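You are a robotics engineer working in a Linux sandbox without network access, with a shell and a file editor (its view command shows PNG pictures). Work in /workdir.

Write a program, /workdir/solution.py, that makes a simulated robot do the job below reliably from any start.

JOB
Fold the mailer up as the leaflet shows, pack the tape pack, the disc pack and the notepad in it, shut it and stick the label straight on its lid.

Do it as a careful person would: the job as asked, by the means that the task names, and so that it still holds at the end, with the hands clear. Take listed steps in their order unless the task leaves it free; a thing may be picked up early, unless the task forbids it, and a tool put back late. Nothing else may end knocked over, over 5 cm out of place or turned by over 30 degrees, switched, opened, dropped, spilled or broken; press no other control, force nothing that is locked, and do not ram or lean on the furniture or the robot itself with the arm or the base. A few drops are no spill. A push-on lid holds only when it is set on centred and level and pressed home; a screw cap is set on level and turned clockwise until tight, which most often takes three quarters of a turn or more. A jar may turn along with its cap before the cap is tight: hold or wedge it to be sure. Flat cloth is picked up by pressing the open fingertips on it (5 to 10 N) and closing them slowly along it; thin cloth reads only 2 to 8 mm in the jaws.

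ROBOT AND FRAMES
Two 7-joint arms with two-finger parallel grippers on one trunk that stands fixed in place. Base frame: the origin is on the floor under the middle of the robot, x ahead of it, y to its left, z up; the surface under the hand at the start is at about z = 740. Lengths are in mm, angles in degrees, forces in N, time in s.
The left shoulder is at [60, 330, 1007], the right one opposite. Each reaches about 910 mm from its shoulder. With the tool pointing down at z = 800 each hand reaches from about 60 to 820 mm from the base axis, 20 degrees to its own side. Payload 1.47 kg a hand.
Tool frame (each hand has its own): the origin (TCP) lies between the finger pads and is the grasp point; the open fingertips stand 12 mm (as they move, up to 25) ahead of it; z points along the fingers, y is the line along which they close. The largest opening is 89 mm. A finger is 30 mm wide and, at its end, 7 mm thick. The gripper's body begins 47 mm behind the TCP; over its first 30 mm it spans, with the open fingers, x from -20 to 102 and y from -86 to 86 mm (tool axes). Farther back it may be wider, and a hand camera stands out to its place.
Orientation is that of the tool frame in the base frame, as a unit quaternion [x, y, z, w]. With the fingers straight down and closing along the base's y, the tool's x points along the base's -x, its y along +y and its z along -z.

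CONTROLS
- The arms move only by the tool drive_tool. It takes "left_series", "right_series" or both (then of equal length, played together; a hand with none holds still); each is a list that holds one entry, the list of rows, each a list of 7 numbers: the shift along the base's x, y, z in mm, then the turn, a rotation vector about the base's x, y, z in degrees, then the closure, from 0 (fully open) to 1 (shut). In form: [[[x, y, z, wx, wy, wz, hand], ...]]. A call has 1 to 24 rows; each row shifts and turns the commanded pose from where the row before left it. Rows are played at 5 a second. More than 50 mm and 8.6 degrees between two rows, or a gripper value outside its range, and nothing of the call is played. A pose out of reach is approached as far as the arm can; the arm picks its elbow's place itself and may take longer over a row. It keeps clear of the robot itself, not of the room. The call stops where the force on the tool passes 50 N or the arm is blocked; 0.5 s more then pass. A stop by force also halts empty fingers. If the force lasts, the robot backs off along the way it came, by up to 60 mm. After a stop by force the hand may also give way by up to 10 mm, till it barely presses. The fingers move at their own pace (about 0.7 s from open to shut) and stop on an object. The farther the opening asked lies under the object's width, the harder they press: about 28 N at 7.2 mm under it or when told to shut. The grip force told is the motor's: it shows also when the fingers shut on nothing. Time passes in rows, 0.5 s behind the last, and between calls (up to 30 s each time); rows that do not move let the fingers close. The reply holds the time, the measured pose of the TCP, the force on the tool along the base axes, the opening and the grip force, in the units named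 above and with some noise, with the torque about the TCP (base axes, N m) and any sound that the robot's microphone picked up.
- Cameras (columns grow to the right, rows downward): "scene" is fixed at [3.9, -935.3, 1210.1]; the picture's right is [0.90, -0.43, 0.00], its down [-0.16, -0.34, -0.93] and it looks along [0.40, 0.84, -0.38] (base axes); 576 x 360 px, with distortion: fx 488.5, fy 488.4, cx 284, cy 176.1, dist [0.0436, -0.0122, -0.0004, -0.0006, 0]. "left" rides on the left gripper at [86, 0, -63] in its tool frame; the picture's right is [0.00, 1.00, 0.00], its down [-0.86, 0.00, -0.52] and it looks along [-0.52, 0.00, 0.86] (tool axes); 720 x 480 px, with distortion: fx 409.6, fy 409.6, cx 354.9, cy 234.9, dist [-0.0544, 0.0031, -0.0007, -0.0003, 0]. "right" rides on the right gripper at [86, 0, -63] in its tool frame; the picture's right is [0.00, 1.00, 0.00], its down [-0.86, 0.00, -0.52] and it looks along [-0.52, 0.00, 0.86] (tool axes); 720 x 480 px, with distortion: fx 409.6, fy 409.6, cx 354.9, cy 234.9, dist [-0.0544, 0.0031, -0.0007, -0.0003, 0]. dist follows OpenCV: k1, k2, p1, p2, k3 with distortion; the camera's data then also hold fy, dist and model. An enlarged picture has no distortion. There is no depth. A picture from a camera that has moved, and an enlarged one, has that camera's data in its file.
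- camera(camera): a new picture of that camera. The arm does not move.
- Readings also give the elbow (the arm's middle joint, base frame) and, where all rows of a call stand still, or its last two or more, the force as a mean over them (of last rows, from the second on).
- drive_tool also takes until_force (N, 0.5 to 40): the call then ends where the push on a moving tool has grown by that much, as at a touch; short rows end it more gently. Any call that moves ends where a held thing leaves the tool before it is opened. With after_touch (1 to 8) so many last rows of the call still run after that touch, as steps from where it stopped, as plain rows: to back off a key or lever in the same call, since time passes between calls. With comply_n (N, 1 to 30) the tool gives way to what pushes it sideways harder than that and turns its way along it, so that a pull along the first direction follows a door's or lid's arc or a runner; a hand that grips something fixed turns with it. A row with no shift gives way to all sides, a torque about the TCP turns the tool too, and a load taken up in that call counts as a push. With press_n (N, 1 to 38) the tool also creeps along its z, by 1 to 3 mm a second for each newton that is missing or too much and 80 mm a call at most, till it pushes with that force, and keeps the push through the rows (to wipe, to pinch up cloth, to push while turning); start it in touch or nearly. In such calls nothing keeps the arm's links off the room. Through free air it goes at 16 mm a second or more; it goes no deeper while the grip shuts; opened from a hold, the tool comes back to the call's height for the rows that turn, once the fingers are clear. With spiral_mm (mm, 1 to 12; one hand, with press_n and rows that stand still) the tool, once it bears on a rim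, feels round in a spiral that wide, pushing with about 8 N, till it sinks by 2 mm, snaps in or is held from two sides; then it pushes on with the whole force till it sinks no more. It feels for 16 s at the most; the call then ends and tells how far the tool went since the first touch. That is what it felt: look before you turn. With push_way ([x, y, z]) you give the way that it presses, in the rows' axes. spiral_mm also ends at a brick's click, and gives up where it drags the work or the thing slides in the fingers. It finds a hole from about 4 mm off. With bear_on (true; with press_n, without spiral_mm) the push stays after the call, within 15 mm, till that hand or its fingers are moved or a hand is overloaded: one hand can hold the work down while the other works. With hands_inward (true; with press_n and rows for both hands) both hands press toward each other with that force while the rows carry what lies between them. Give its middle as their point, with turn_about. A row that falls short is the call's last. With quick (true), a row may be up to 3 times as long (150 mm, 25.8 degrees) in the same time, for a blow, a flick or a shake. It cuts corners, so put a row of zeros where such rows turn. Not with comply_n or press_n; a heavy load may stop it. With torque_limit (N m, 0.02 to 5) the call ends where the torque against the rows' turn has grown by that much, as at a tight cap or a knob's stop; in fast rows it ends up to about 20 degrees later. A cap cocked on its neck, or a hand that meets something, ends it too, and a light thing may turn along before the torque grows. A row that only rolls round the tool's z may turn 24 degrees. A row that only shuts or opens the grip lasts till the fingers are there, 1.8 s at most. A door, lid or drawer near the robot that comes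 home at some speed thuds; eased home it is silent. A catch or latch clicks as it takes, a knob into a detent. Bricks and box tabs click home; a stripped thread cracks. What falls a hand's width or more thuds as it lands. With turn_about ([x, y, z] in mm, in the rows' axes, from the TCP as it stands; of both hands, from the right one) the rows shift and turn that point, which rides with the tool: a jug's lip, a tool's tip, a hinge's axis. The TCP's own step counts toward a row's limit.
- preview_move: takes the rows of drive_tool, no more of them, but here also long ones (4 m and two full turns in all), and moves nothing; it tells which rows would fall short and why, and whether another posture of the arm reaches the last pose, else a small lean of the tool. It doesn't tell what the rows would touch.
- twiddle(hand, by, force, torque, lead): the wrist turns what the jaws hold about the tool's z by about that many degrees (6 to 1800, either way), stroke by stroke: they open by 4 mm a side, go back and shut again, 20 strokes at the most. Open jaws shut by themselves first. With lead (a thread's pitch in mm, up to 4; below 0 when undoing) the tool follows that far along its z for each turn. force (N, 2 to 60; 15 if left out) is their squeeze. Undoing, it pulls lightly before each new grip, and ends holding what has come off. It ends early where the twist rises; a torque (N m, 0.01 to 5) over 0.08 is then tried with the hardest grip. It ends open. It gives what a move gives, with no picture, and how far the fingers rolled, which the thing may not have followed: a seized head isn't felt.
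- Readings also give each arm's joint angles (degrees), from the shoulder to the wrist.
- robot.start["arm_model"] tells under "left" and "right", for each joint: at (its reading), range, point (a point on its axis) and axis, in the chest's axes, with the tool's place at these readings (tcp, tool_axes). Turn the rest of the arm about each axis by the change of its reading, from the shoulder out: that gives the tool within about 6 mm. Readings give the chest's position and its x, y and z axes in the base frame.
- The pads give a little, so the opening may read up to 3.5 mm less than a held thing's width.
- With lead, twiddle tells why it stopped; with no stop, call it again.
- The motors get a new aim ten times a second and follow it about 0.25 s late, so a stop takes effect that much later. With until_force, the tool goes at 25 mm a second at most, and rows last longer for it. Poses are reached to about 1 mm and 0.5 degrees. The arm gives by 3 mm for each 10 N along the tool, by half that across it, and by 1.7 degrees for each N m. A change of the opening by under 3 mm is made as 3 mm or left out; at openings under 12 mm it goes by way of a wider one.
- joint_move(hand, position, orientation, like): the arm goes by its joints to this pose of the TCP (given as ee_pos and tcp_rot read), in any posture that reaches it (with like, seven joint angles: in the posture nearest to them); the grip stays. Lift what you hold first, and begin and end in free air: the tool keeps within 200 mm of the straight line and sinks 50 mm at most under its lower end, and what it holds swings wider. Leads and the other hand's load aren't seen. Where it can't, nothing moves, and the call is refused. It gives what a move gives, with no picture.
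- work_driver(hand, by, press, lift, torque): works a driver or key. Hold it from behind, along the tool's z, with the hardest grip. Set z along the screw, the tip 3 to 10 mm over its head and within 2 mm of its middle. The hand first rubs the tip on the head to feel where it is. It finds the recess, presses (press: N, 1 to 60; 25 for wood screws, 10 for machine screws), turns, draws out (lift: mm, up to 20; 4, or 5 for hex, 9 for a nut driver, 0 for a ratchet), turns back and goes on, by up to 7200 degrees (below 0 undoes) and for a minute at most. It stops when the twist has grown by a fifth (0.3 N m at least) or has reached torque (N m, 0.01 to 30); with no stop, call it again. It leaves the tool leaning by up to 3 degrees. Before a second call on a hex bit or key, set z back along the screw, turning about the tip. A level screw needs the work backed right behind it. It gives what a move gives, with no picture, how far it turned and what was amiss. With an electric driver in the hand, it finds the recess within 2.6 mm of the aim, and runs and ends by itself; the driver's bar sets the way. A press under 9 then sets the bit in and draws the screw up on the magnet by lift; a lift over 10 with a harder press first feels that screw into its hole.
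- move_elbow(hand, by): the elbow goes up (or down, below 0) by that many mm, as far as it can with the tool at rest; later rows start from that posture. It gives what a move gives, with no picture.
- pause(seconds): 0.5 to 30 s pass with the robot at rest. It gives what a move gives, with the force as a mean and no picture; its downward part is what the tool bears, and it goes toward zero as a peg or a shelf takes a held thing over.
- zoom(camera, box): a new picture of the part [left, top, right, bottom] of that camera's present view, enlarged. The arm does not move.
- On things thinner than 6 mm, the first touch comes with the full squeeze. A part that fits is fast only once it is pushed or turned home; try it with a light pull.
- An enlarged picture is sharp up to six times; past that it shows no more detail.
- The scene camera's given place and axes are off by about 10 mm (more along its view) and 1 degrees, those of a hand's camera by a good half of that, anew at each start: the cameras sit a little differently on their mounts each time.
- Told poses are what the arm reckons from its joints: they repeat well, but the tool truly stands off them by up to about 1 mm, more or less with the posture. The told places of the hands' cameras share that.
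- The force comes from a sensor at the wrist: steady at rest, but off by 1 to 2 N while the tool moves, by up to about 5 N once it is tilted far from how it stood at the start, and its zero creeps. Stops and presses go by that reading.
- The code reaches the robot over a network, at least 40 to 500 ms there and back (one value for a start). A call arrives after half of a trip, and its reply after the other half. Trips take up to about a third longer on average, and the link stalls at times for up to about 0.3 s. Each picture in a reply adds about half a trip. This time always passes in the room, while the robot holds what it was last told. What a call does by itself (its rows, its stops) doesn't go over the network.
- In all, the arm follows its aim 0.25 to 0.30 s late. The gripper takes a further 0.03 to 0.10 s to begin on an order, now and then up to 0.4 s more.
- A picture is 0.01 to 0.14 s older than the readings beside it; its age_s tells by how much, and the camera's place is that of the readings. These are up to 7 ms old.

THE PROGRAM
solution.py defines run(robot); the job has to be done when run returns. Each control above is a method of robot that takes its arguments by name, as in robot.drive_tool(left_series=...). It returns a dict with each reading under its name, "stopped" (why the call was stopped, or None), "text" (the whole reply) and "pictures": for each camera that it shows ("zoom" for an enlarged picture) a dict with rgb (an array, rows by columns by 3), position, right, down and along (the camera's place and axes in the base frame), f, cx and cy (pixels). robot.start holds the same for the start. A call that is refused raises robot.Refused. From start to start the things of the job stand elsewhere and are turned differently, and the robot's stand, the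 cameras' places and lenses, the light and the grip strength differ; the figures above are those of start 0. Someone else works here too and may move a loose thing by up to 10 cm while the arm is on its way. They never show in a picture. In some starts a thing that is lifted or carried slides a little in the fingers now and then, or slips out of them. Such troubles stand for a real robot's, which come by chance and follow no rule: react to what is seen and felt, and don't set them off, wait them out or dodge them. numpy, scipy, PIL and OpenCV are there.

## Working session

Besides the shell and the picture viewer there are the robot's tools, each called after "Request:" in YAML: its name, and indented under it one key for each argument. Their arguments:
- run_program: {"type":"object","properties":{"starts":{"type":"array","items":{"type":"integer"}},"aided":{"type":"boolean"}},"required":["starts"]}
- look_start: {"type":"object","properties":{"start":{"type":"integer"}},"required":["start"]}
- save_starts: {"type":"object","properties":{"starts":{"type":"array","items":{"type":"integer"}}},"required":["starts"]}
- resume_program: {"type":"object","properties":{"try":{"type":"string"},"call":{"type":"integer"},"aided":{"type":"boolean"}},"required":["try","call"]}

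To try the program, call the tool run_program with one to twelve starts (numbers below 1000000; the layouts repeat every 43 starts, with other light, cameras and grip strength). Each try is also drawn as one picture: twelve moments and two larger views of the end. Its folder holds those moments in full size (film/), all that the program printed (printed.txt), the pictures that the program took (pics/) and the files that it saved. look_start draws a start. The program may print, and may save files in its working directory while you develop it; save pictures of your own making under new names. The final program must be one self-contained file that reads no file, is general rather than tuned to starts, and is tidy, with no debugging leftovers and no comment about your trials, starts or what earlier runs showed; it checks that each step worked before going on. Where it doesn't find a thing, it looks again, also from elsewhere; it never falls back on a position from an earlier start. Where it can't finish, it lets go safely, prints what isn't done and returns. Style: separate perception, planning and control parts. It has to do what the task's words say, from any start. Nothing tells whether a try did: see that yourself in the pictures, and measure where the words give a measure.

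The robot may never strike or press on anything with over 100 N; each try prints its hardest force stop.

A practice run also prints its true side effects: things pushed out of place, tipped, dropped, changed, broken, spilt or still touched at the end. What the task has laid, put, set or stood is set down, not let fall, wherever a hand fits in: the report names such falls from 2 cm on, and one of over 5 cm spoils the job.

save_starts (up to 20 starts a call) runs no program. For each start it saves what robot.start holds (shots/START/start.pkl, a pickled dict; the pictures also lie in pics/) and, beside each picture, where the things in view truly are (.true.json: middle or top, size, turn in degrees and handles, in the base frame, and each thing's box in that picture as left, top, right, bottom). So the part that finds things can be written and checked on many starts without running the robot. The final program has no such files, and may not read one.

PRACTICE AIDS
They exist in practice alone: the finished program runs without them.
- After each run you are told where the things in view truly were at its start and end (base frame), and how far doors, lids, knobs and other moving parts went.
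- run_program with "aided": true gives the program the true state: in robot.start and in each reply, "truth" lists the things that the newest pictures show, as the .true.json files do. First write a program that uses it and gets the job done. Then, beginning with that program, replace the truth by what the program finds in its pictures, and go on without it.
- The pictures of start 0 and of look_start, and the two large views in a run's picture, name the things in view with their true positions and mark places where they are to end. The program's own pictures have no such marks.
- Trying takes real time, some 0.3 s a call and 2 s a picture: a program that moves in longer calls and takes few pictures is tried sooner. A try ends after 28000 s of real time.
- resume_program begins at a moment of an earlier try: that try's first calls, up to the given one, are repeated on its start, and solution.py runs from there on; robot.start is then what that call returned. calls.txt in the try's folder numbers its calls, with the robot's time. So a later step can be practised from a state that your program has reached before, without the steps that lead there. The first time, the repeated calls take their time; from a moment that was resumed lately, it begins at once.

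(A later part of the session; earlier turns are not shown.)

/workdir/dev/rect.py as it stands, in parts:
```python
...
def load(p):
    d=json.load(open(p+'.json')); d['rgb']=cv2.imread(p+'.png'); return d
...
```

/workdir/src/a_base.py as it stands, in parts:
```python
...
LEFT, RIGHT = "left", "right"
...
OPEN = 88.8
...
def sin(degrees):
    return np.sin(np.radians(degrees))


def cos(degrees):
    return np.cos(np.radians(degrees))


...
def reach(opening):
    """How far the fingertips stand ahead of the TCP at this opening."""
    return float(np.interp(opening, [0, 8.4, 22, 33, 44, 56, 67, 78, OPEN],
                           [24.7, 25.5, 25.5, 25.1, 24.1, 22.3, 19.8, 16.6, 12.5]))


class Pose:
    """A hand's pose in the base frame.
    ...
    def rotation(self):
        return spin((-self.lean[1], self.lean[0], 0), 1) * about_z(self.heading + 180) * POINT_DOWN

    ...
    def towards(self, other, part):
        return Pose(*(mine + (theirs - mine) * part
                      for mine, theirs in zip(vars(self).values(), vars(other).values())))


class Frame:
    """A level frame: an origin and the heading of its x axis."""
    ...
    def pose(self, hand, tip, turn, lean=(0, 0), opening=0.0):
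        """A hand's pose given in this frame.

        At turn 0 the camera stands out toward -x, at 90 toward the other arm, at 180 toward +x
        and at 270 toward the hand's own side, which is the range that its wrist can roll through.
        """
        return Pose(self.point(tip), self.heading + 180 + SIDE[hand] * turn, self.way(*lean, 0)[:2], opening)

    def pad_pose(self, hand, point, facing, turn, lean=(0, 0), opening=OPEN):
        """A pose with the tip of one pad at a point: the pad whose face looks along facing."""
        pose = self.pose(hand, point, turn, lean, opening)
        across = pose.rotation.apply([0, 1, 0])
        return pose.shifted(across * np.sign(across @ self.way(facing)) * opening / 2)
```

```bash
cd /workdir && cut -c1-220 runs/013_start5/printed.txt | tail -25; echo; cut -c1-220 runs/014_start5/printed.txt | tail -30; head -8 runs/016_start5/printed.txt; python3 -c "
import pickle
s=pickle.load(open('shots/5/start.pkl','rb'))
import json
print(json.dumps(s['arm_model'],default=str))
print([k for k in s])
"
```

```text
 [-134.4  -20.1   -0.2] [-4.8 -0.6  2.3] [-1.7 69.6  7.8] [-1.6  0.4 38.1] FW 0.0 [0. 0. 1.]
 [-132.9  -20.9   -0.1] [-12.5  -1.7   4.8] [-1.7 69.7  7.6] [-1.4  0.3 37.8] FW 0.0 [1.  0.1 1. ]
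1.5 [-132.5  -21.2    0.2] [-11.2  -2.1   1.4] [-1.6 69.8  7.6] [-1.5  0.2 37.8] FW 0.3 [1.  0.1 1. ]
3.0 [-131.3  -21.9    1.9] [-10.7  -1.2   0.7] [-1.4 69.9  7.5] [-1.3 -0.1 37.1] FW 1.5 [2.  0.1 1. ]
5.0 [-129.8  -22.3    4. ] [-11.3  -1.5  -0.1] [-1.2 69.8  7.4] [-1.4 -0.1 37.2] FW 3.2 [2.9 1.2 1. ]
7.0 [-128.9  -22.7    6.3] [-12.7  -2.3   0. ] [-1.  69.7  7.3] [-1.2 -0.5 36.8] FW 5.0 [3.9 1.2 1. ]
10.0 [-127.6  -22.8   10. ] [-12.8  -2.6   0.2] [-0.9 69.8  7. ] [-1.4 -0.1 37.5] FW 7.9 [4.9 1.3 1. ]
13.0 [-126.5  -23.1   13. ] [-13.5  -2.7  -0.2] [-0.7 69.8  7. ] [-1.  -0.4 36.9] FW 10.3 [5.9 1.3 1. ]
17.0 [-124.9  -23.1   18.3] [-14.6  -4.3   0.4] [-0.7 69.8  6.9] [ 1.  -0.8 36.2] FW 14.6 [5.9 1.3 1. ]
22.0 [-122.1  -23.    23.7] [-14.2  -4.3   1.4] [-0.4 70.   6.9] [ 0.7 -0.8 36.3] FW 18.9 [6.9 1.4 1. ]
27.0 [-119.2  -22.9   30.3] [-14.2  -4.2   2.8] [-0.2 69.8  7. ] [ 0.9 -0.9 36.2] FW 24.2 [6.9 1.4 1. ]
32.0 [-115.8  -22.6   36.7] [-15.1  -4.4   4.7] [-0.1 69.8  7. ] [ 1.  -0.8 36. ] FW 29.8 [6.9 1.4 1. ]
37.0 [-111.3  -22.5   43.4] [-11.4  -4.9   4.8] [-0.1 69.9  7. ] [ 0.9 -0.8 36. ] FW 36.4 [6.9 1.4 1. ]
47.0 [-101.8  -22.1   53.7] [-11.4  -3.4   7.7] [-0.1 69.9  7. ] [ 1.3 -0.8 35.9] FW 47.6 [6.9 1.4 1. ]
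57.0 [-90.1 -21.7  62.7] [-8.5 -3.7  8.4] [-0.  69.9  7. ] [ 1.1 -0.7 36.1] FW 59.0 [6.9 1.4 1. ]
[16]  L[-0.  69.9  7. ] F[ 1.1 -0.7 36.1] R[-90.1 -21.7  62.7] F[-8.5 -3.7  8.4] | FW=59 M=[6.9 1.4 1. ] yaw -91.0 tilt 0
[17] released L[-0.  69.9  7. ] F[ 1.  -0.6 36.2] R[-127.7  -19.7   59.1] F[-0.   0.5  0.5] | FW=26 M=[6.9 1.4 1. ] yaw -91.0 tilt 0

   back 65 [-99.6 -41.3  45.8] [-0.3  0.9  0.8] [ 3.8  1.8 25. ] FW 63.7 [7.  1.1 1. ]
rest [-99.9 -41.1  45.2] [-0.8  0.7  0.9] [ 3.8  2.  25.2] FW 63.2 [7.  1.1 1. ]
125 [-39.2 -41.6  45.7] [-1.9  1.   2.7] [ 3.8  1.9 25. ] FW 118.0 [7.  1.1 1. ]
held [-39.2 -41.7  45.7] [-1.7  0.8  2.6] [ 3.9  2.1 25.1] FW 118.0 [7.  1.1 1. ]
   back 115 [-47.2 -41.9  48.9] [-1.9 -0.4  1.6] [ 3.9  1.9 25. ] FW 109.4 [7.  1.1 1. ]
   back 105 [-55.7 -41.   52.5] [-1.7  0.6  0.4] [ 4.   1.7 24.6] FW 100.8 [7.  1.1 1. ]
   back 95 [-64.2 -41.1  53.7] [-0.5  0.5  1.3] [ 3.9  1.9 24.9] FW 92.8 [7.  1.1 1. ]
   back 85 [-73.3 -41.   53.9] [-0.6  1.2  0.6] [ 3.7  2.  25.1] FW 85.3 [7.  1.1 1. ]
   back 75 [-89.8 -41.4  44.9] [0.1 0.5 1.1] [ 3.8  2.1 25.3] FW 72.1 [7.  1.1 1. ]
rest [-89.8 -41.6  44.9] [-0.5  0.1  1. ] [ 3.8  2.1 25.2] FW 72.1 [7.  1.1 1. ]
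150 [-22.8 -40.7  31.7] [-3.2  2.1  8. ] [ 3.7  1.8 25. ] FW 139.2 [7.  1.1 1. ]
held [-22.8 -40.7  31.7] [-3.3  2.3  7.9] [ 3.9  1.7 24.9] FW 139.2 [7.  1.1 1. ]
   back 140 [-28.4 -41.5  36.2] [-1.1  1.4  2.7] [ 3.8  1.7 25. ] FW 132.2 [7.  1.1 1. ]
   back 130 [-35.9 -42.3  41.6] [-1.2 -0.   1. ] [ 3.6  1.9 25.2] FW 122.7 [7.  1.1 1. ]
   back 120 [-43.  -41.8  47.1] [-0.5  0.4  1.1] [ 3.5  2.2 25.3] FW 114.1 [7.  1.1 1. ]
   back 110 [-50.5 -41.3  50.5] [-0.9  1.3  0.7] [ 3.5  2.  25.3] FW 105.9 [7.  1.1 1. ]
   back 100 [-60.  -42.1  52.7] [-0.9  0.2  1.3] [ 3.6  1.9 25.3] FW 97.0 [7.  1.1 1. ]
   back 90 [-68.3 -41.3  53.3] [-0.6  0.8  0.7] [ 3.4  1.8 25.3] FW 89.1 [7.  1.1 1. ]
   back 80 [-77.4 -41.5  52.1] [-0.2  0.6  0.6] [ 3.5  1.8 25.3] FW 82.0 [7.  1.1 1. ]
rest [-77.5 -41.5  51.9] [-0.6  0.5  0.5] [ 3.3  2.  25.5] FW 81.9 [7.  1.1 1. ]
172 [-14.8 -41.1  17.6] [-3.   1.4 14. ] [ 3.9  1.8 24.8] FW 158.7 [7.  1.1 1. ]
held [-14.7 -41.   17.4] [-2.7  1.5 13.6] [ 3.8  1.7 24.9] FW 159.1 [7.  1.1 1. ]
   back 162 [-16.4 -41.   21.5] [0.1 1.7 6.2] [ 3.6  1.8 24.9] FW 154.2 [7.  1.1 1. ]
   back 152 [-21.6 -42.   27.2] [-0.1  0.8  3. ] [ 3.6  2.  25.2] FW 145.7 [7.  1.1 1. ]
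   back 142 [-28.1 -41.6  34.2] [-1.   0.7  1.8] [ 3.4  2.  25. ] FW 133.7 [7.  1.1 1. ]
   back 132 [-33.8 -41.6  40.5] [-1.   1.1  1.1] [ 3.3  1.9 25.1] FW 125.2 [7.  1.1 1. ]
   back 122 [-41.  -41.7  45.9] [-0.7  1.   0.5] [ 3.3  1.9 25.2] FW 116.3 [7.  1.1 1. ]
   back 112 [-49.3 -41.3  49.8] [-0.2  1.1  0.8] [ 3.4  2.  25.2] FW 107.4 [7.  1.1 1. ]
rest [-49.3 -41.4  49.7] [-0.8  1.4  1.1] [ 3.1  1.9 25.4] FW 107.5 [7.  1.1 1. ]
rest [-49.3 -41.5  49.7] [-0.8  0.5  1.1] [ 3.   2.1 25.5] FW 107.6 [7.  1.1 1. ]
22 rest: L[ 29.1 173.3 235.3] F[0.2 0.4 0.2] w0 R[-69.7 -25.8  51.9] F[-0.4  1.2  0.4] w34 | F=69 | M[0. 0. 2.] 0 t0
24 grip: L[ 29.1 173.3 235.2] F[0.1 0.4 0. ] w0 R[-66.  -26.4  49.2] F[-0.   2.3  0.2] w3 | F=67 | M[15.  -0.2  2. ] 0 t0
25 over: L[ 28.9 173.3 235.3] F[-0.   0.3  0.2] w0 R[-26.3 -26.   45.8] F[-0.2 -0.5  3.6] w3 | F=118 | M[11.  -0.4  1. ] 0 t0
26 back: L[ 29.1 173.4 235.1] F[0.3 0.4 0.2] w0 R[-53.8 -26.6  52. ] F[0.1 0.9 0.3] w3 | F=84 | M[13.1 -1.3  2. ] 0 t0
27 rest: L[ 14.  174.6 235.3] F[0.1 0.3 0.1] w0 R[-68.9 -25.4  51.6] F[-0.2  1.2  0.3] w34 | F=70 | M[0. 0. 2.] 0 t0
29 grip: L[ 14.  174.5 235.2] F[-0.   0.3  0. ] w0 R[-65.5 -26.7  49.2] F[-0.2  2.3  0.5] w3 | F=68 | M[15.  -0.2  2. ] 0 t0
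30 over: L[ 13.8 174.3 235.4] F[-0.   0.4  0.1] w0 R[-26.  -25.8  46.4] F[-0.7 -1.4  4.7] w3 | F=119 | M[11.   0.6  1. ] 0 t0
31 dwell: L[ 13.9 174.6 235.3] F[-0.   0.5  0.1] w0 R[-25.8 -25.8  46.4] F[-0.2 -1.3  4.4] w3 | F=119 | M[11.   0.6  1. ] 0 t0
{"left": {"at": [37.22, -22.64, -15.51, 122.12, -6.02, 79.89, -156.08], "range": [[-175.0, 175.0], [-116.0, 118.0], [-175.0, 175.0], [-3.0, 181.0], [-175.0, 175.0], [-95.0, 178.0], [-175.0, 175.0]], "point": [[60.0, 330.0, 0.0], [60.0, 330.0, 0.0], [-29.8, 398.2, 270.4], [15.9, 381.1, 289.9], [339.8, 246.4, 305.3], [339.8, 246.4, 305.3], [409.2, 215.6, 208.2]], "axis": [[0.0, 0.0, -1.0], [0.6049, 0.7963, 0.0], [0.3065, -0.2328, -0.923], [0.3863, 0.9166, -0.1029], [-0.8998, 0.399, 0.1766], [0.4055, 0.9141, 0.0003], [0.0009, -0.0008, 1.0]], "slides": [false, false, false, false, false, false, false], "tcp": [409.0, 215.7, 58.4], "tool_axes": [[-1.0, -0.0001, 0.0009], [-0.0001, 1.0, 0.0008], [-0.0009, 0.0008, -1.0]]}, "right": {"at": [80.51, -30.41, -49.27, 126.0, -23.3, 76.13, -138.68], "range": [[-175.0, 175.0], [-116.0, 118.0], [-175.0, 175.0], [-3.0, 181.0], [-175.0, 175.0], [-95.0, 178.0], [-175.0, 175.0]], "point": [[60.0, -330.0, 0.0], [60.0, -330.0, 0.0], [35.6, -476.3, 252.7], [79.7, -453.7, 270.0], [362.3, -245.7, 257.0], [362.3, -245.7, 257.0], [419.4, -195.5, 160.0]], "axis": [[0.0, 0.0, 1.0], [-0.9863, 0.1648, 0.0], [-0.0834, -0.4993, 0.8624], [-0.5359, 0.7521, 0.3836], [0.7287, 0.6415, -0.2397], [-0.6608, 0.7506, -0.0004], [0.0002, -0.0004, -1.0]], "slides": [false, false, false, false, false, false, false], "tcp": [419.4, -195.6, 10.2], "tool_axes": [[-1.0, -0.0007, -0.0002], [-0.0007, 1.0, -0.0004], [0.0002, -0.0004, -1.0]]}}
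['stopped', 'text', 'time', 'left_ee_pos', 'left_tcp_rot', 'left_wrist_force', 'left_torque', 'left_grip_width', 'left_grasp_force', 'left_joint angles', 'left_elbow', 'right_ee_pos', 'right_tcp_rot', 'right_wrist_force', 'right_torque', 'right_grip_width', 'right_grasp_force', 'right_joint angles', 'right_elbow', 'chest position', 'chest axes', 'pictures', 'arm_model']
```

```bash
cd /workdir && cat dev/layouts.py && ls v | head -50
```

```text
import sys; sys.path.insert(0,'/workdir/dev')
from lib import *
from rect import proj
outs=[]
k=0.2
for s in range(43):
    st=pickle.load(open(f'shots/{s}/start.pkl','rb'))
    T={}
    for c in ['scene','left','right']:
        for t in json.load(open(f'shots/{s}/pics/000_{c}.true.json'))['things']: T[t['name']]=t
    Y,X=np.meshgrid(np.arange(650,-700,-1/k),np.arange(1080,80,-1/k))
    P=np.stack([X,Y,X*0+741],-1)
    c=st['pictures']['scene']; uv=proj(c,P).astype(np.float32)
    out=np.ascontiguousarray(cv2.remap(c['rgb'],uv[...,0],uv[...,1],cv2.INTER_AREA)[...,::-1])
    f=lambda p:(int((650-p[1])*k),int((1080-p[0])*k))
    for n,t in T.items():
        if 'size' in t and 'centre' in t:
            a=np.radians(t['yaw']);u=A(np.cos(a),np.sin(a))*t['size'][0]/2;v=A(-np.sin(a),np.cos(a))*t['size'][1]/2;c0=A(*t['centre'][:2])
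            cv2.polylines(out,[np.array([f(c0+u+v),f(c0+u-v),f(c0-u-v),f(c0-u+v)])],True,(255,255,0),1)
    for x in (200,800): cv2.line(out,f((x,650)),f((x,-700)),(0,255,0),1)
    cv2.putText(out,str(s),(3,15),0,.5,(255,255,255),2)
    outs.append(out)
    if 'label feeder' in T and s<12: print(s,T['label feeder'],T['label']['centre'],T['label']['yaw'])
while len(outs)%7: outs.append(outs[0]*0)
cv2.imwrite('v/lay.png',np.vstack([np.hstack(outs[i:i+7]) for i in range(0,len(outs),7)]))
grip.png
lay.png
leaf.png
m.png
m0.png
m12.png
m24.png
m36.png
rect.png
```

View /workdir/v/lay.png

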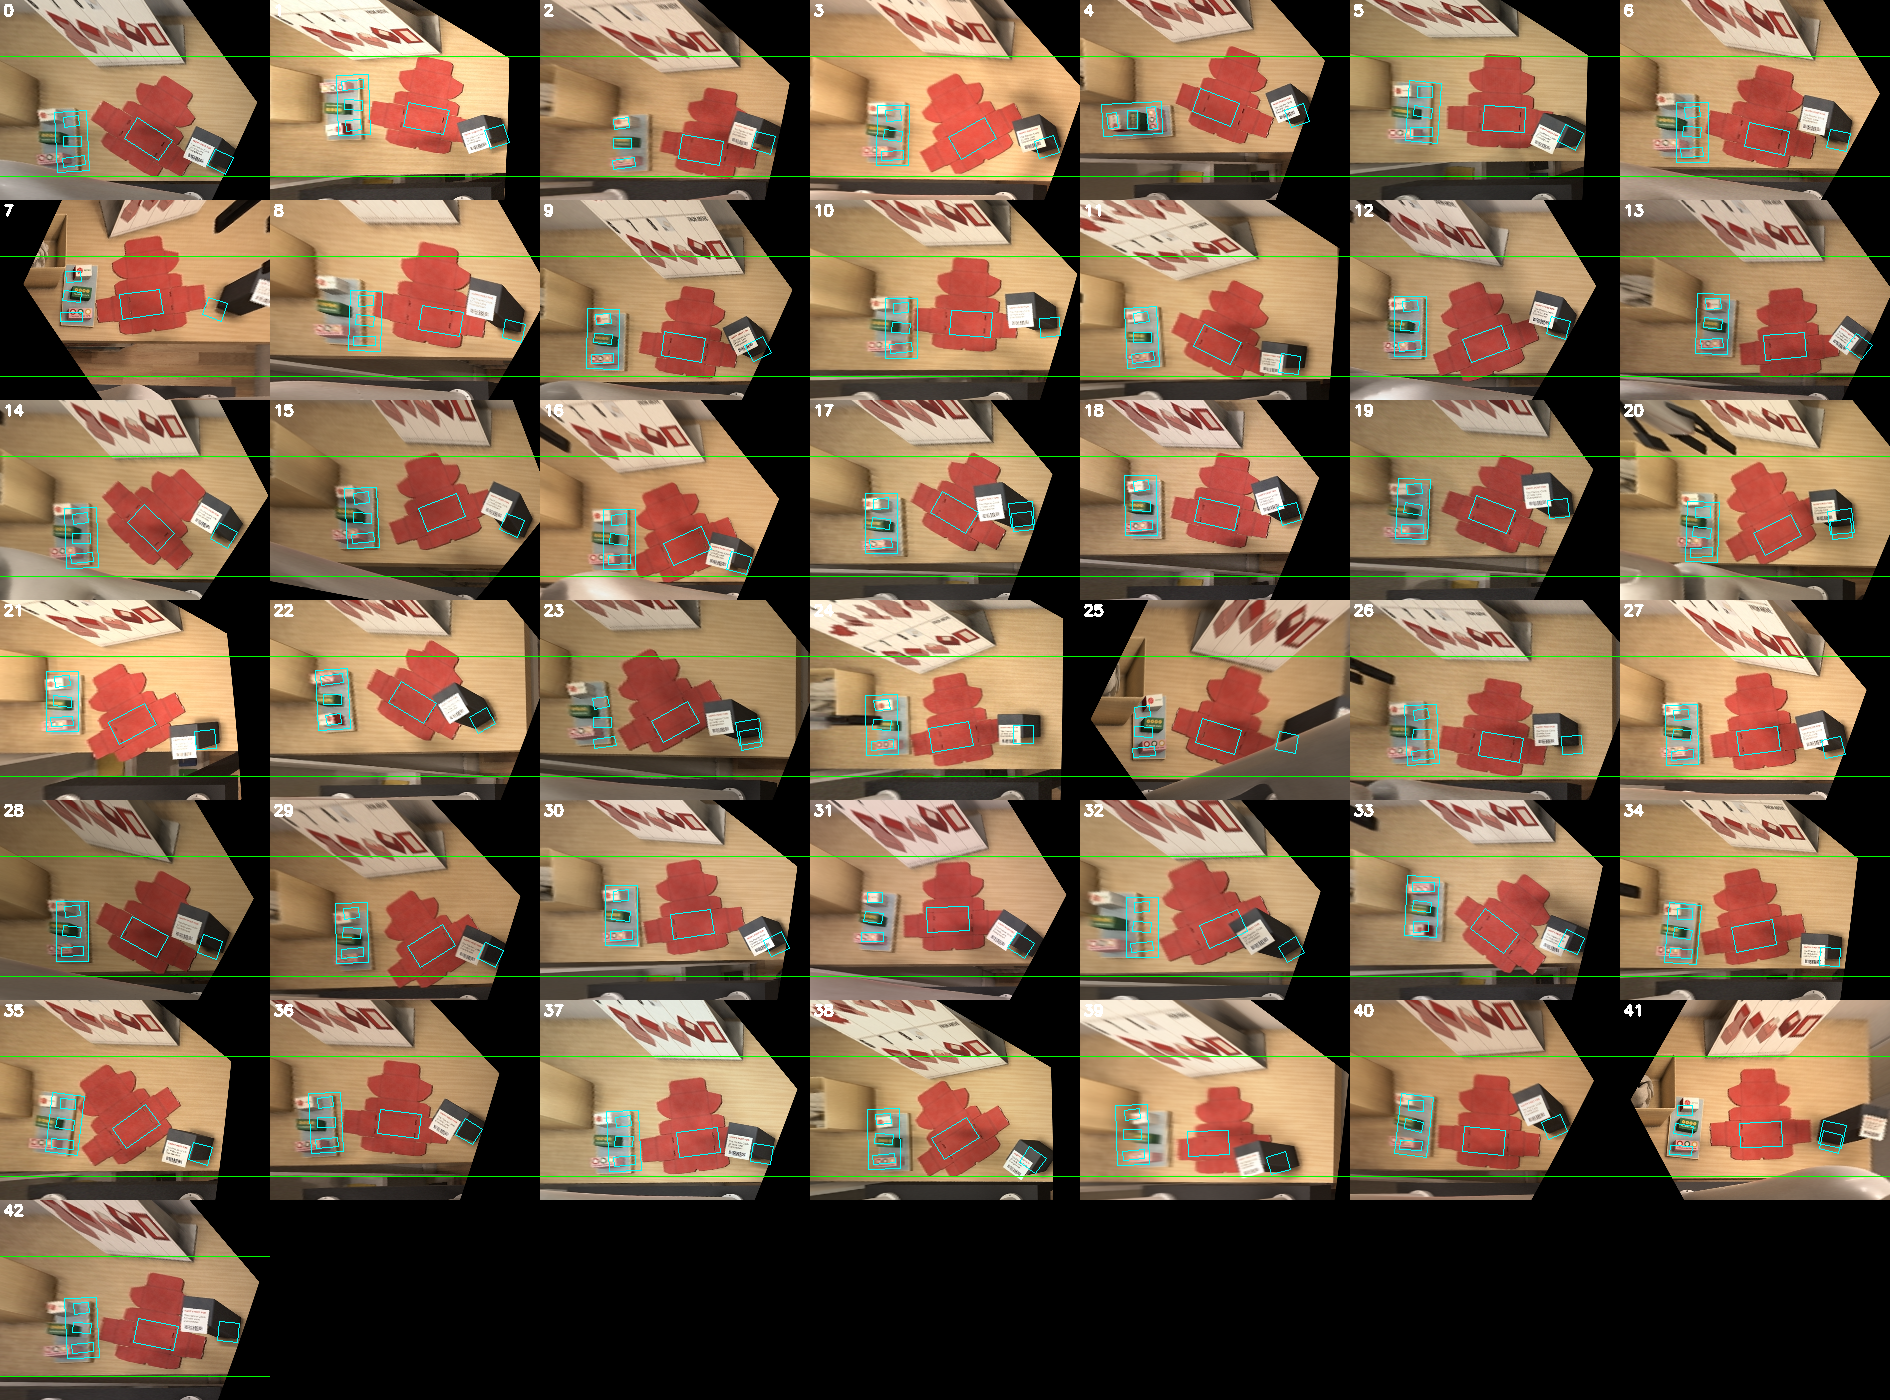

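View /workdir/v/leaf.png

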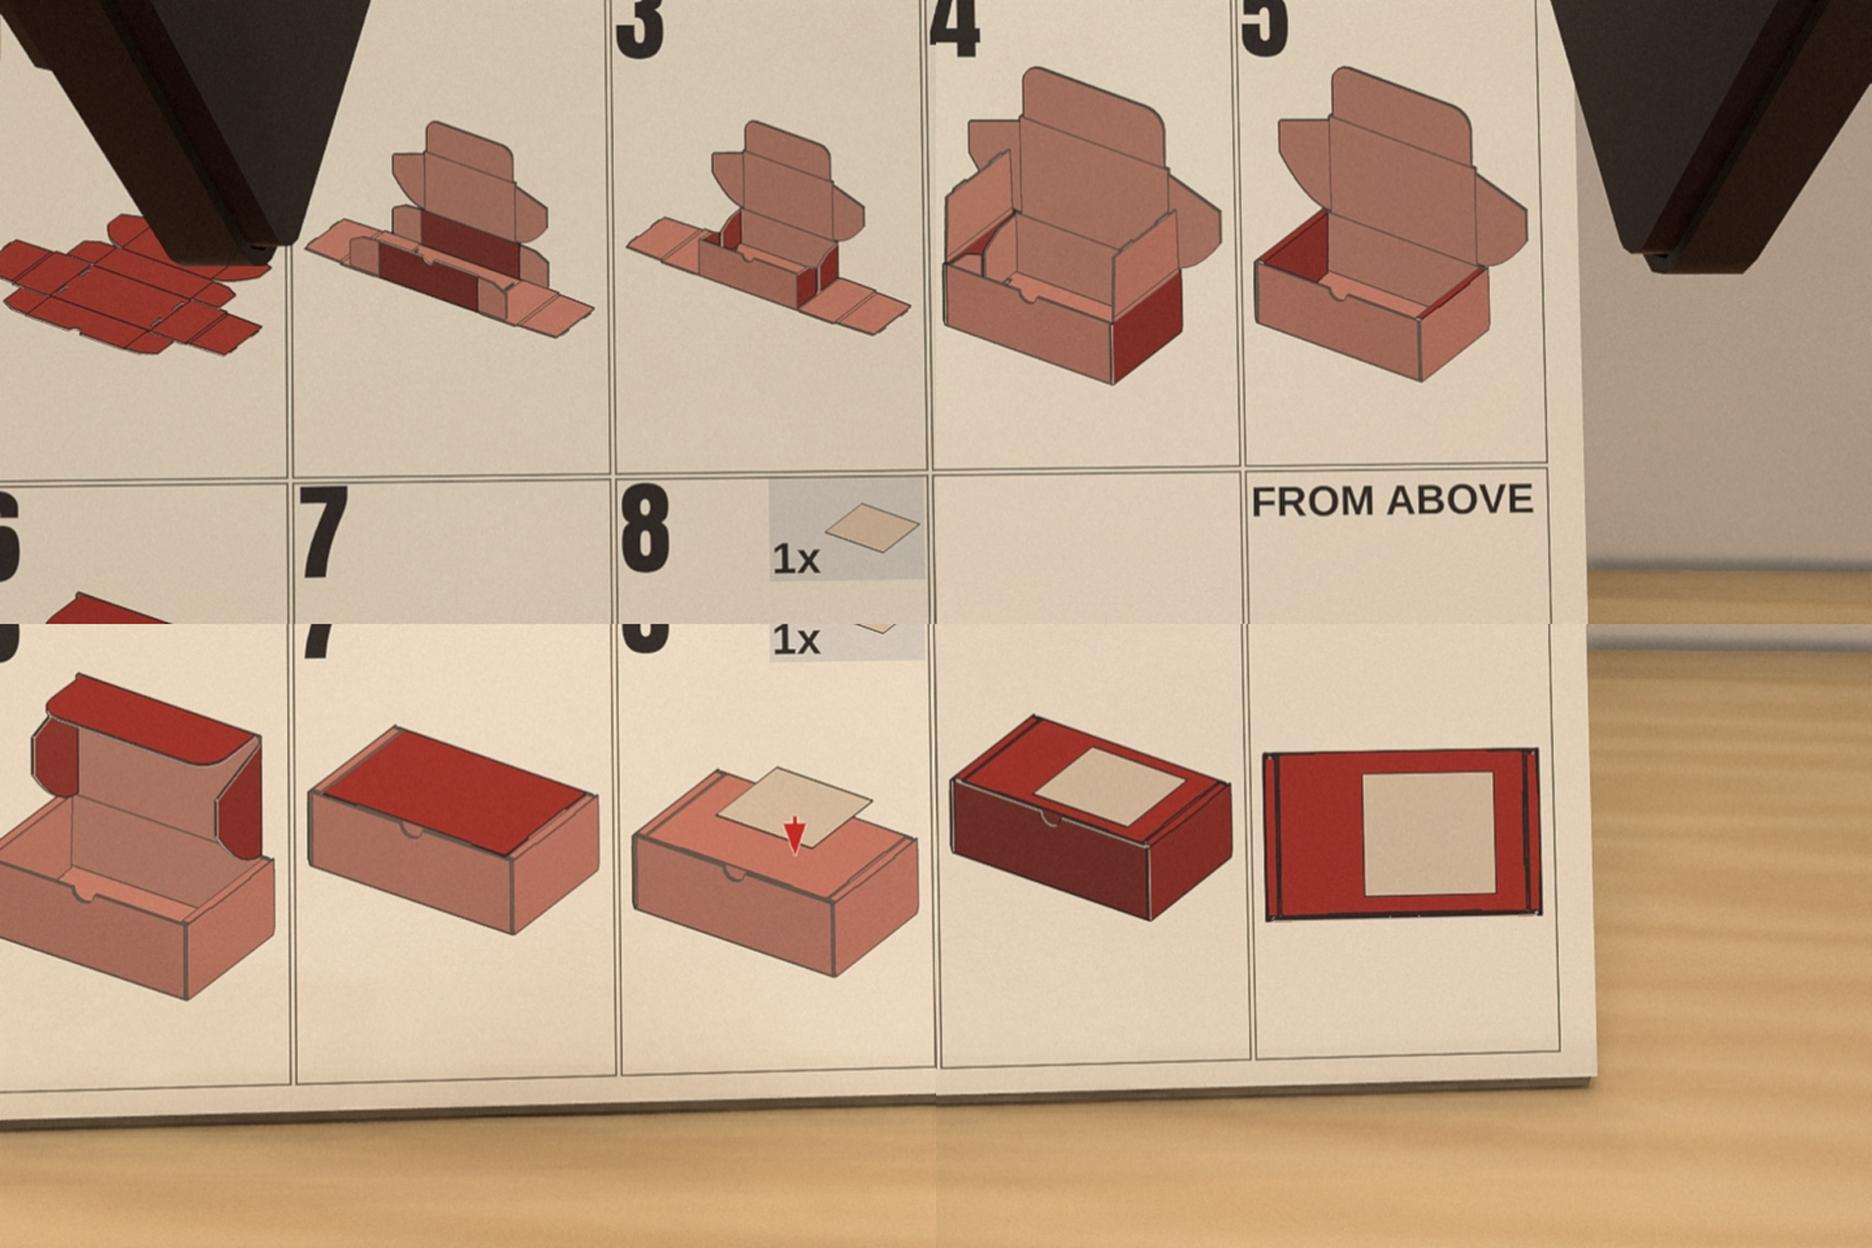

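```bash
cd /workdir
cat > dev/ik.py <<'EOF'
import sys,pickle,glob; sys.path.insert(0,'/workdir/dev')
exec(open('/workdir/src/a_base.py').read())
np.set_printoptions(precision=0,suppress=True,linewidth=200)
AM=pickle.load(open('/workdir/shots/5/start.pkl','rb'))['arm_model']
def rod(a,t):
    K=np.array([[0,-a[2],a[1]],[a[2],0,-a[0]],[-a[1],a[0],0]]); return np.eye(3)+np.sin(t)*K+(1-np.cos(t))*K@K
def fk(h,q):
    m=AM[h]; R=np.eye(3); p=np.zeros(3); ax=[];pt=[]
    for i in range(7):
        a=np.array(m['axis'][i]); a/=np.linalg.norm(a); c=np.array(m['point'][i])
        ax.append(R@a); pt.append(R@c+p)
        r=rod(a,np.radians(q[i]-m['at'][i])); p=p+R@(c-r@c); R=R@r
    return R@np.array(m['tcp'])+p+[0,0,1007],R@np.array(m['tool_axes']).T,np.array(ax),np.array(pt)+[0,0,1007]
def ik(h,pose,q0,n=60,home=None):
    q=np.array(q0,float); lo,hi=np.array(AM[h]['range']).T; tp=pose.tcp; tR=pose.rotation.as_matrix()
    for _ in range(n):
        p,R,ax,pt=fk(h,q); e=np.r_[(tp-p)/300,Rotation.from_matrix(tR@R.T).as_rotvec()]
        if np.abs(e).max()<1e-3: break
        J=np.vstack([np.cross(ax,p-pt).T/300,ax.T])
        w=np.clip(np.minimum(q-lo,hi-q)/30,.05,1)
        d=w*(J.T@np.linalg.solve((J*w)@J.T+1e-3*np.eye(6),e))
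        d*=min(1,.3/np.abs(d).max()); q=np.clip(q+np.degrees(d),lo,hi)
    p,R,ax,pt=fk(h,q)
    return q,np.linalg.norm(tp-p)+3*np.degrees(Rotation.from_matrix(tR@R.T).magnitude()),pt[3]
def follow(h,poses,q=None,start=None):
    q=np.array(AM[h]['at']) if q is None else q
    now=start or Pose(np.array(AM[h]['tcp'])+[0,0,995],180,(0,0),OPEN); out=[]
    for g in poses:
        n=int(max(np.linalg.norm(g.tip-now.tip)/40,(abs(g.heading-now.heading)+np.linalg.norm(g.lean-now.lean))/12))+1
        for k in range(n): q,e,el=ik(h,now.towards(g,(k+1)/n),q,n=25)
        now=g; out.append((q,e,el))
    return out
def boxes(w):
    r=reach(w); h=w/2; L=50+w*.405; B=[]
    for s in (1,-1):
        for x,y,z in (((-15,15),(h,h+6),(r-8,r)),((-15,15),(h,h+12.5),(r-42,r-8)),((-15,15),(h,h+22),(r-55,r-42)),((-15,15),(h,L),(-75,max(r-55,-43)))):
            B.append((x,sorted((s*y[0],s*y[1])),z))
    B+=[((-27,27),(-51,51),(-70,-43)),((-37,37),(-51,51),(-150,-70)),((-58,-35),(-20,20),(-118,-75)),((75,110),(-22,22),(-95,-58)),((30,90),(-15,15),(-125,-85)),((-42,42),(-42,42),(-290,-150))]
    return np.array(B,float)
def cloud(p,step=8):
    P=[]
    for b in boxes(p.opening):
        g=np.stack(np.meshgrid(*[np.linspace(a,c,max(2,int((c-a)/step)+1)) for a,c in b]),-1).reshape(-1,3)
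        P.append(g[((g==b[:,0])|(g==b[:,1])).any(1)])
    return p.rotation.apply(np.vstack(P))+p.tcp
def dist(p,P,skip=0):
    L=p.rotation.inv().apply(P-p.tcp); B=boxes(p.opening); B=B[B[:,2,0]<reach(p.opening)-skip]
    d=np.maximum(B[None,:,:,0]-L[:,None],L[:,None]-B[None,:,:,1])
    o=np.linalg.norm(np.maximum(d,0),axis=-1)+np.minimum(d.max(-1),0)
    i=np.unravel_index(o.argmin(),o.shape); return o.min(),P[i[0]],L[i[0]]
def gap(a,b): return dist(a,cloud(b))[0]
EOF
cat > /tmp/t1.py <<'EOF'
exec(open('/workdir/dev/ik.py').read())
M=Frame((450,-100,740),0)
R=[M.pad_pose(RIGHT,(-61.5-73*cos(t),-28,73*sin(t)),(1,0,0),90,(-6,0),44) for t in (0,50,70,85)]
for tip in ((25,-28,8),(45,-28,8)):
  for turn in (90,135,180,225,270):
    for lean in ((18,18),(30,0),(25,25),(15,30)):
        L=M.pose(LEFT,tip,turn,lean); print(tip,turn,lean,[int(gap(L,r)) for r in R[1:]])
EOF
python3 /tmp/t1.py
```

```text
(25, -28, 8) 90 (18, 18) [30, 13, -2]
(25, -28, 8) 90 (30, 0) [48, 35, 21]
(25, -28, 8) 90 (25, 25) [41, 26, 11]
(25, -28, 8) 90 (15, 30) [26, 12, 6]
(25, -28, 8) 135 (18, 18) [21, 10, 0]
(25, -28, 8) 135 (30, 0) [43, 24, 11]
(25, -28, 8) 135 (25, 25) [38, 28, 17]
(25, -28, 8) 135 (15, 30) [30, 22, 6]
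(25, -28, 8) 180 (18, 18) [25, 7, 3]
(25, -28, 8) 180 (30, 0) [49, 29, 14]
(25, -28, 8) 180 (25, 25) [41, 24, 18]
(25, -28, 8) 180 (15, 30) [29, 21, 4]
(25, -28, 8) 225 (18, 18) [29, 10, -2]
(25, -28, 8) 225 (30, 0) [43, 24, 11]
(25, -28, 8) 225 (25, 25) [43, 24, 13]
(25, -28, 8) 225 (15, 30) [27, 16, 6]
(25, -28, 8) 270 (18, 18) [30, 13, -2]
(25, -28, 8) 270 (30, 0) [48, 35, 21]
(25, -28, 8) 270 (25, 25) [41, 26, 11]
(25, -28, 8) 270 (15, 30) [26, 12, 6]
(45, -28, 8) 90 (18, 18) [49, 32, 16]
(45, -28, 8) 90 (30, 0) [65, 52, 38]
(45, -28, 8) 90 (25, 25) [59, 45, 29]
(45, -28, 8) 90 (15, 30) [46, 28, 15]
(45, -28, 8) 135 (18, 18) [40, 24, 13]
(45, -28, 8) 135 (30, 0) [61, 43, 27]
(45, -28, 8) 135 (25, 25) [56, 41, 31]
(45, -28, 8) 135 (15, 30) [45, 36, 23]
(45, -28, 8) 180 (18, 18) [45, 26, 10]
(45, -28, 8) 180 (30, 0) [69, 48, 31]
(45, -28, 8) 180 (25, 25) [61, 41, 27]
(45, -28, 8) 180 (15, 30) [45, 32, 24]
(45, -28, 8) 225 (18, 18) [48, 28, 13]
(45, -28, 8) 225 (30, 0) [61, 43, 27]
(45, -28, 8) 225 (25, 25) [63, 42, 27]
(45, -28, 8) 225 (15, 30) [45, 29, 19]
(45, -28, 8) 270 (18, 18) [49, 32, 16]
(45, -28, 8) 270 (30, 0) [65, 52, 38]
(45, -28, 8) 270 (25, 25) [59, 45, 29]
(45, -28, 8) 270 (15, 30) [46, 28, 15]
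```

```bash
cd /workdir && cat > dev/truth.py <<'EOF'
import json,numpy as np
def truth(s):
    T={}
    for c in ['scene','left','right']:
        for t in json.load(open(f'/workdir/shots/{s}/pics/000_{c}.true.json'))['things']: T[t['name']]=t
    return T
def corners(t,size=None):
    size=size or t['size']; a=np.radians(t['yaw']);u=np.array([np.cos(a),np.sin(a)])*size[0]/2;v=np.array([-np.sin(a),np.cos(a)])*size[1]/2;c=np.array(t['centre'][:2])
    return np.array([c+u+v,c+u-v,c-u-v,c-u+v])
EOF
python3 - <<'EOF'
import sys; sys.path.insert(0,'dev')
from truth import *
names=set()
for s in range(43):
    T=truth(s); names|=set(T)
    m=T['mailer']; l=T.get('label'); b=T.get('goods board'); f=T.get('label feeder')
    bc=corners(b) if b else None
    print(s,'M',m['centre'][:2],m['yaw']+90,'| lab',l and (l['centre'][:2],l['yaw']+90),'ymax',l and int(corners(l)[:,1].max()),'| board',b and (b['centre'][:2],b['yaw']+90,int(bc[:,1].min())),'gap',b and l and int(bc[:,1].min()-corners(l)[:,1].max()), f and (f['centre'],f['size'],f['yaw']+90) or '')
print([n for n in names if not n.startswith('mailer')])
EOF
```

```text
0 M [384.0, -91.0] -33.0 | lab ([271.0, -452.0], -25.0) ymax -387 | board ([373.0, 288.0], 3.0, 200) gap 587 
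1 M [487.0, -132.0] -12.0 | lab ([397.0, -486.0], 18.0) ymax -424 | board ([554.0, 234.0], 182.0, 148) gap 573 
2 M [331.0, -155.0] -10.0 | lab ([366.0, -468.0], -17.0) ymax -406 | board None gap None 
3 M [389.0, -164.0] 30.0 | lab ([345.0, -534.0], 17.0) ymax -472 | board ([402.0, 235.0], -1.0, 152) gap 625 
4 M [543.0, -29.0] -21.0 | lab ([501.0, -437.0], 20.0) ymax -374 | board ([484.0, 389.0], 93.0, 235) gap 609 
5 M [486.0, -121.0] -3.0 | lab ([393.0, -451.0], -26.0) ymax -385 | board ([520.0, 284.0], -4.0, 193) gap 579 
6 M [386.0, -85.0] -13.0 | lab ([377.0, -443.0], -12.0) ymax -384 | board ([419.0, 290.0], 0.0, 210) gap 594 
7 M [559.0, -56.0] 8.0 | lab ([534.0, -423.0], -19.0) ymax -360 | board None gap None 
8 M [474.0, -205.0] -10.0 | lab ([425.0, -569.0], -12.0) ymax -510 | board ([476.0, 174.0], -2.0, 88) gap 599 
9 M [345.0, -67.0] -9.0 | lab ([335.0, -440.0], 26.0) ymax -374 | board ([386.0, 336.0], -1.0, 253) gap 628 
10 M [461.0, -155.0] -4.0 | lab ([443.0, -549.0], 4.0) ymax -495 | board ([440.0, 195.0], 0.0, 114) gap 610 
11 M [356.0, -39.0] -26.0 | lab ([258.0, -399.0], -8.0) ymax -343 | board ([392.0, 339.0], 3.0, 251) gap 594 
12 M [359.0, -32.0] 20.0 | lab ([441.0, -392.0], -16.0) ymax -331 | board ([450.0, 350.0], 0.0, 270) gap 601 
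13 M [348.0, -174.0] 5.0 | lab ([347.0, -544.0], -37.0) ymax -476 | board ([462.0, 186.0], -2.0, 100) gap 577 
14 M [440.0, -104.0] -44.0 | lab ([404.0, -469.0], -30.0) ymax -402 | board ([388.0, 243.0], 2.0, 157) gap 560 
15 M [517.0, -209.0] 22.0 | lab ([453.0, -561.0], -23.0) ymax -497 | board ([490.0, 188.0], 3.0, 100) gap 597 
16 M [349.0, -86.0] 24.0 | lab ([263.0, -345.0], -15.0) ymax -284 | board ([382.0, 254.0], 0.0, 174) gap 458 
17 M [518.0, -71.0] -30.0 | lab ([473.0, -413.0], 7.0) ymax -357 | board ([462.0, 295.0], 0.0, 215) gap 572 ([509.0, -408.0, 777.0], [120.0, 118.0, 75.0], 7.0)
18 M [511.0, -35.0] -13.0 | lab ([512.0, -397.0], 16.0) ymax -336 | board ([552.0, 343.0], 1.0, 260) gap 596 
19 M [509.0, -59.0] -21.0 | lab ([539.0, -392.0], 6.0) ymax -337 | board ([535.0, 333.0], -3.0, 245) gap 582 
20 M [407.0, -138.0] 28.0 | lab ([434.0, -459.0], 7.0) ymax -403 | board ([418.0, 239.0], -2.0, 153) gap 557 ([471.0, -455.0, 777.0], [120.0, 118.0, 75.0], 7.0)
21 M [462.0, -11.0] 28.0 | lab ([381.0, -377.0], 4.0) ymax -323 | board ([573.0, 338.0], 0.0, 258) gap 581 
22 M [567.0, -62.0] -32.0 | lab ([479.0, -413.0], 29.0) ymax -346 | board ([583.0, 337.0], 183.0, 249) gap 596 
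23 M [470.0, -27.0] 29.0 | lab ([383.0, -402.0], 9.0) ymax -345 | board None gap None ([419.0, -396.0, 777.0], [120.0, 118.0, 75.0], 9.0)
24 M [395.0, -53.0] 10.0 | lab ([408.0, -418.0], 0.0) ymax -368 | board ([455.0, 289.0], 1.0, 206) gap 574 
25 M [398.0, -43.0] -17.0 | lab ([369.0, -386.0], -12.0) ymax -327 | board None gap None 
26 M [346.0, -105.0] -10.0 | lab ([356.0, -460.0], 3.0) ymax -407 | board ([406.0, 290.0], 3.0, 202) gap 609 
27 M [374.0, -43.0] 7.0 | lab ([342.0, -416.0], 13.0) ymax -356 | board ([405.0, 340.0], 1.0, 257) gap 614 
28 M [394.0, -74.0] -29.0 | lab ([345.0, -400.0], -20.0) ymax -337 | board ([423.0, 289.0], 0.0, 209) gap 546 
29 M [351.0, -157.0] 32.0 | lab ([306.0, -452.0], -25.0) ymax -387 | board ([414.0, 241.0], 1.0, 158) gap 545 
30 M [459.0, -111.0] 8.0 | lab ([359.0, -534.0], 26.0) ymax -468 | board ([502.0, 244.0], 0.0, 164) gap 632 
31 M [484.0, -40.0] 2.0 | lab ([353.0, -404.0], -33.0) ymax -337 | board None gap None 
32 M [436.0, -67.0] 24.0 | lab ([331.0, -408.0], 32.0) ymax -341 | board ([445.0, 340.0], 0.0, 260) gap 601 
33 M [424.0, -73.0] -38.0 | lab ([368.0, -459.0], -24.0) ymax -394 | board ([547.0, 289.0], 177.0, 201) gap 595 
34 M [400.0, -21.0] 11.0 | lab ([294.0, -399.0], -3.0) ymax -346 | board ([412.0, 336.0], -5.0, 243) gap 589 
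35 M [449.0, -31.0] 36.0 | lab ([312.0, -352.0], -15.0) ymax -291 | board ([460.0, 324.0], -7.0, 226) gap 518 
36 M [461.0, 4.0] -7.0 | lab ([422.0, -345.0], -32.0) ymax -278 | board ([466.0, 368.0], 3.0, 280) gap 558 
37 M [367.0, -143.0] 7.0 | lab ([309.0, -459.0], -10.0) ymax -401 | board ([373.0, 230.0], 2.0, 144) gap 546 
38 M [388.0, -76.0] 32.0 | lab ([279.0, -464.0], -35.0) ymax -396 | board ([385.0, 281.0], 1.0, 198) gap 595 
39 M [363.0, 7.0] 2.0 | lab ([263.0, -344.0], 16.0) ymax -283 | board ([407.0, 386.0], 2.0, 300) gap 584 
40 M [375.0, -20.0] -5.0 | lab ([446.0, -373.0], 22.0) ymax -309 | board ([452.0, 331.0], -7.0, 233) gap 542 
41 M [407.0, -55.0] 2.0 | lab ([370.0, -405.0], -12.0) ymax -346 | board None gap None ([406.0, -412.0, 777.0], [120.0, 118.0, 75.0], -12.0)
42 M [408.0, -129.0] -12.0 | lab ([420.0, -492.0], -6.0) ymax -437 | board ([439.0, 240.0], 2.0, 154) gap 592 
['goods board', 'cream t-shirt', 'label feeder', 'disc pack', 'sponge', 'notepad', 'tape pack', 'label']
```

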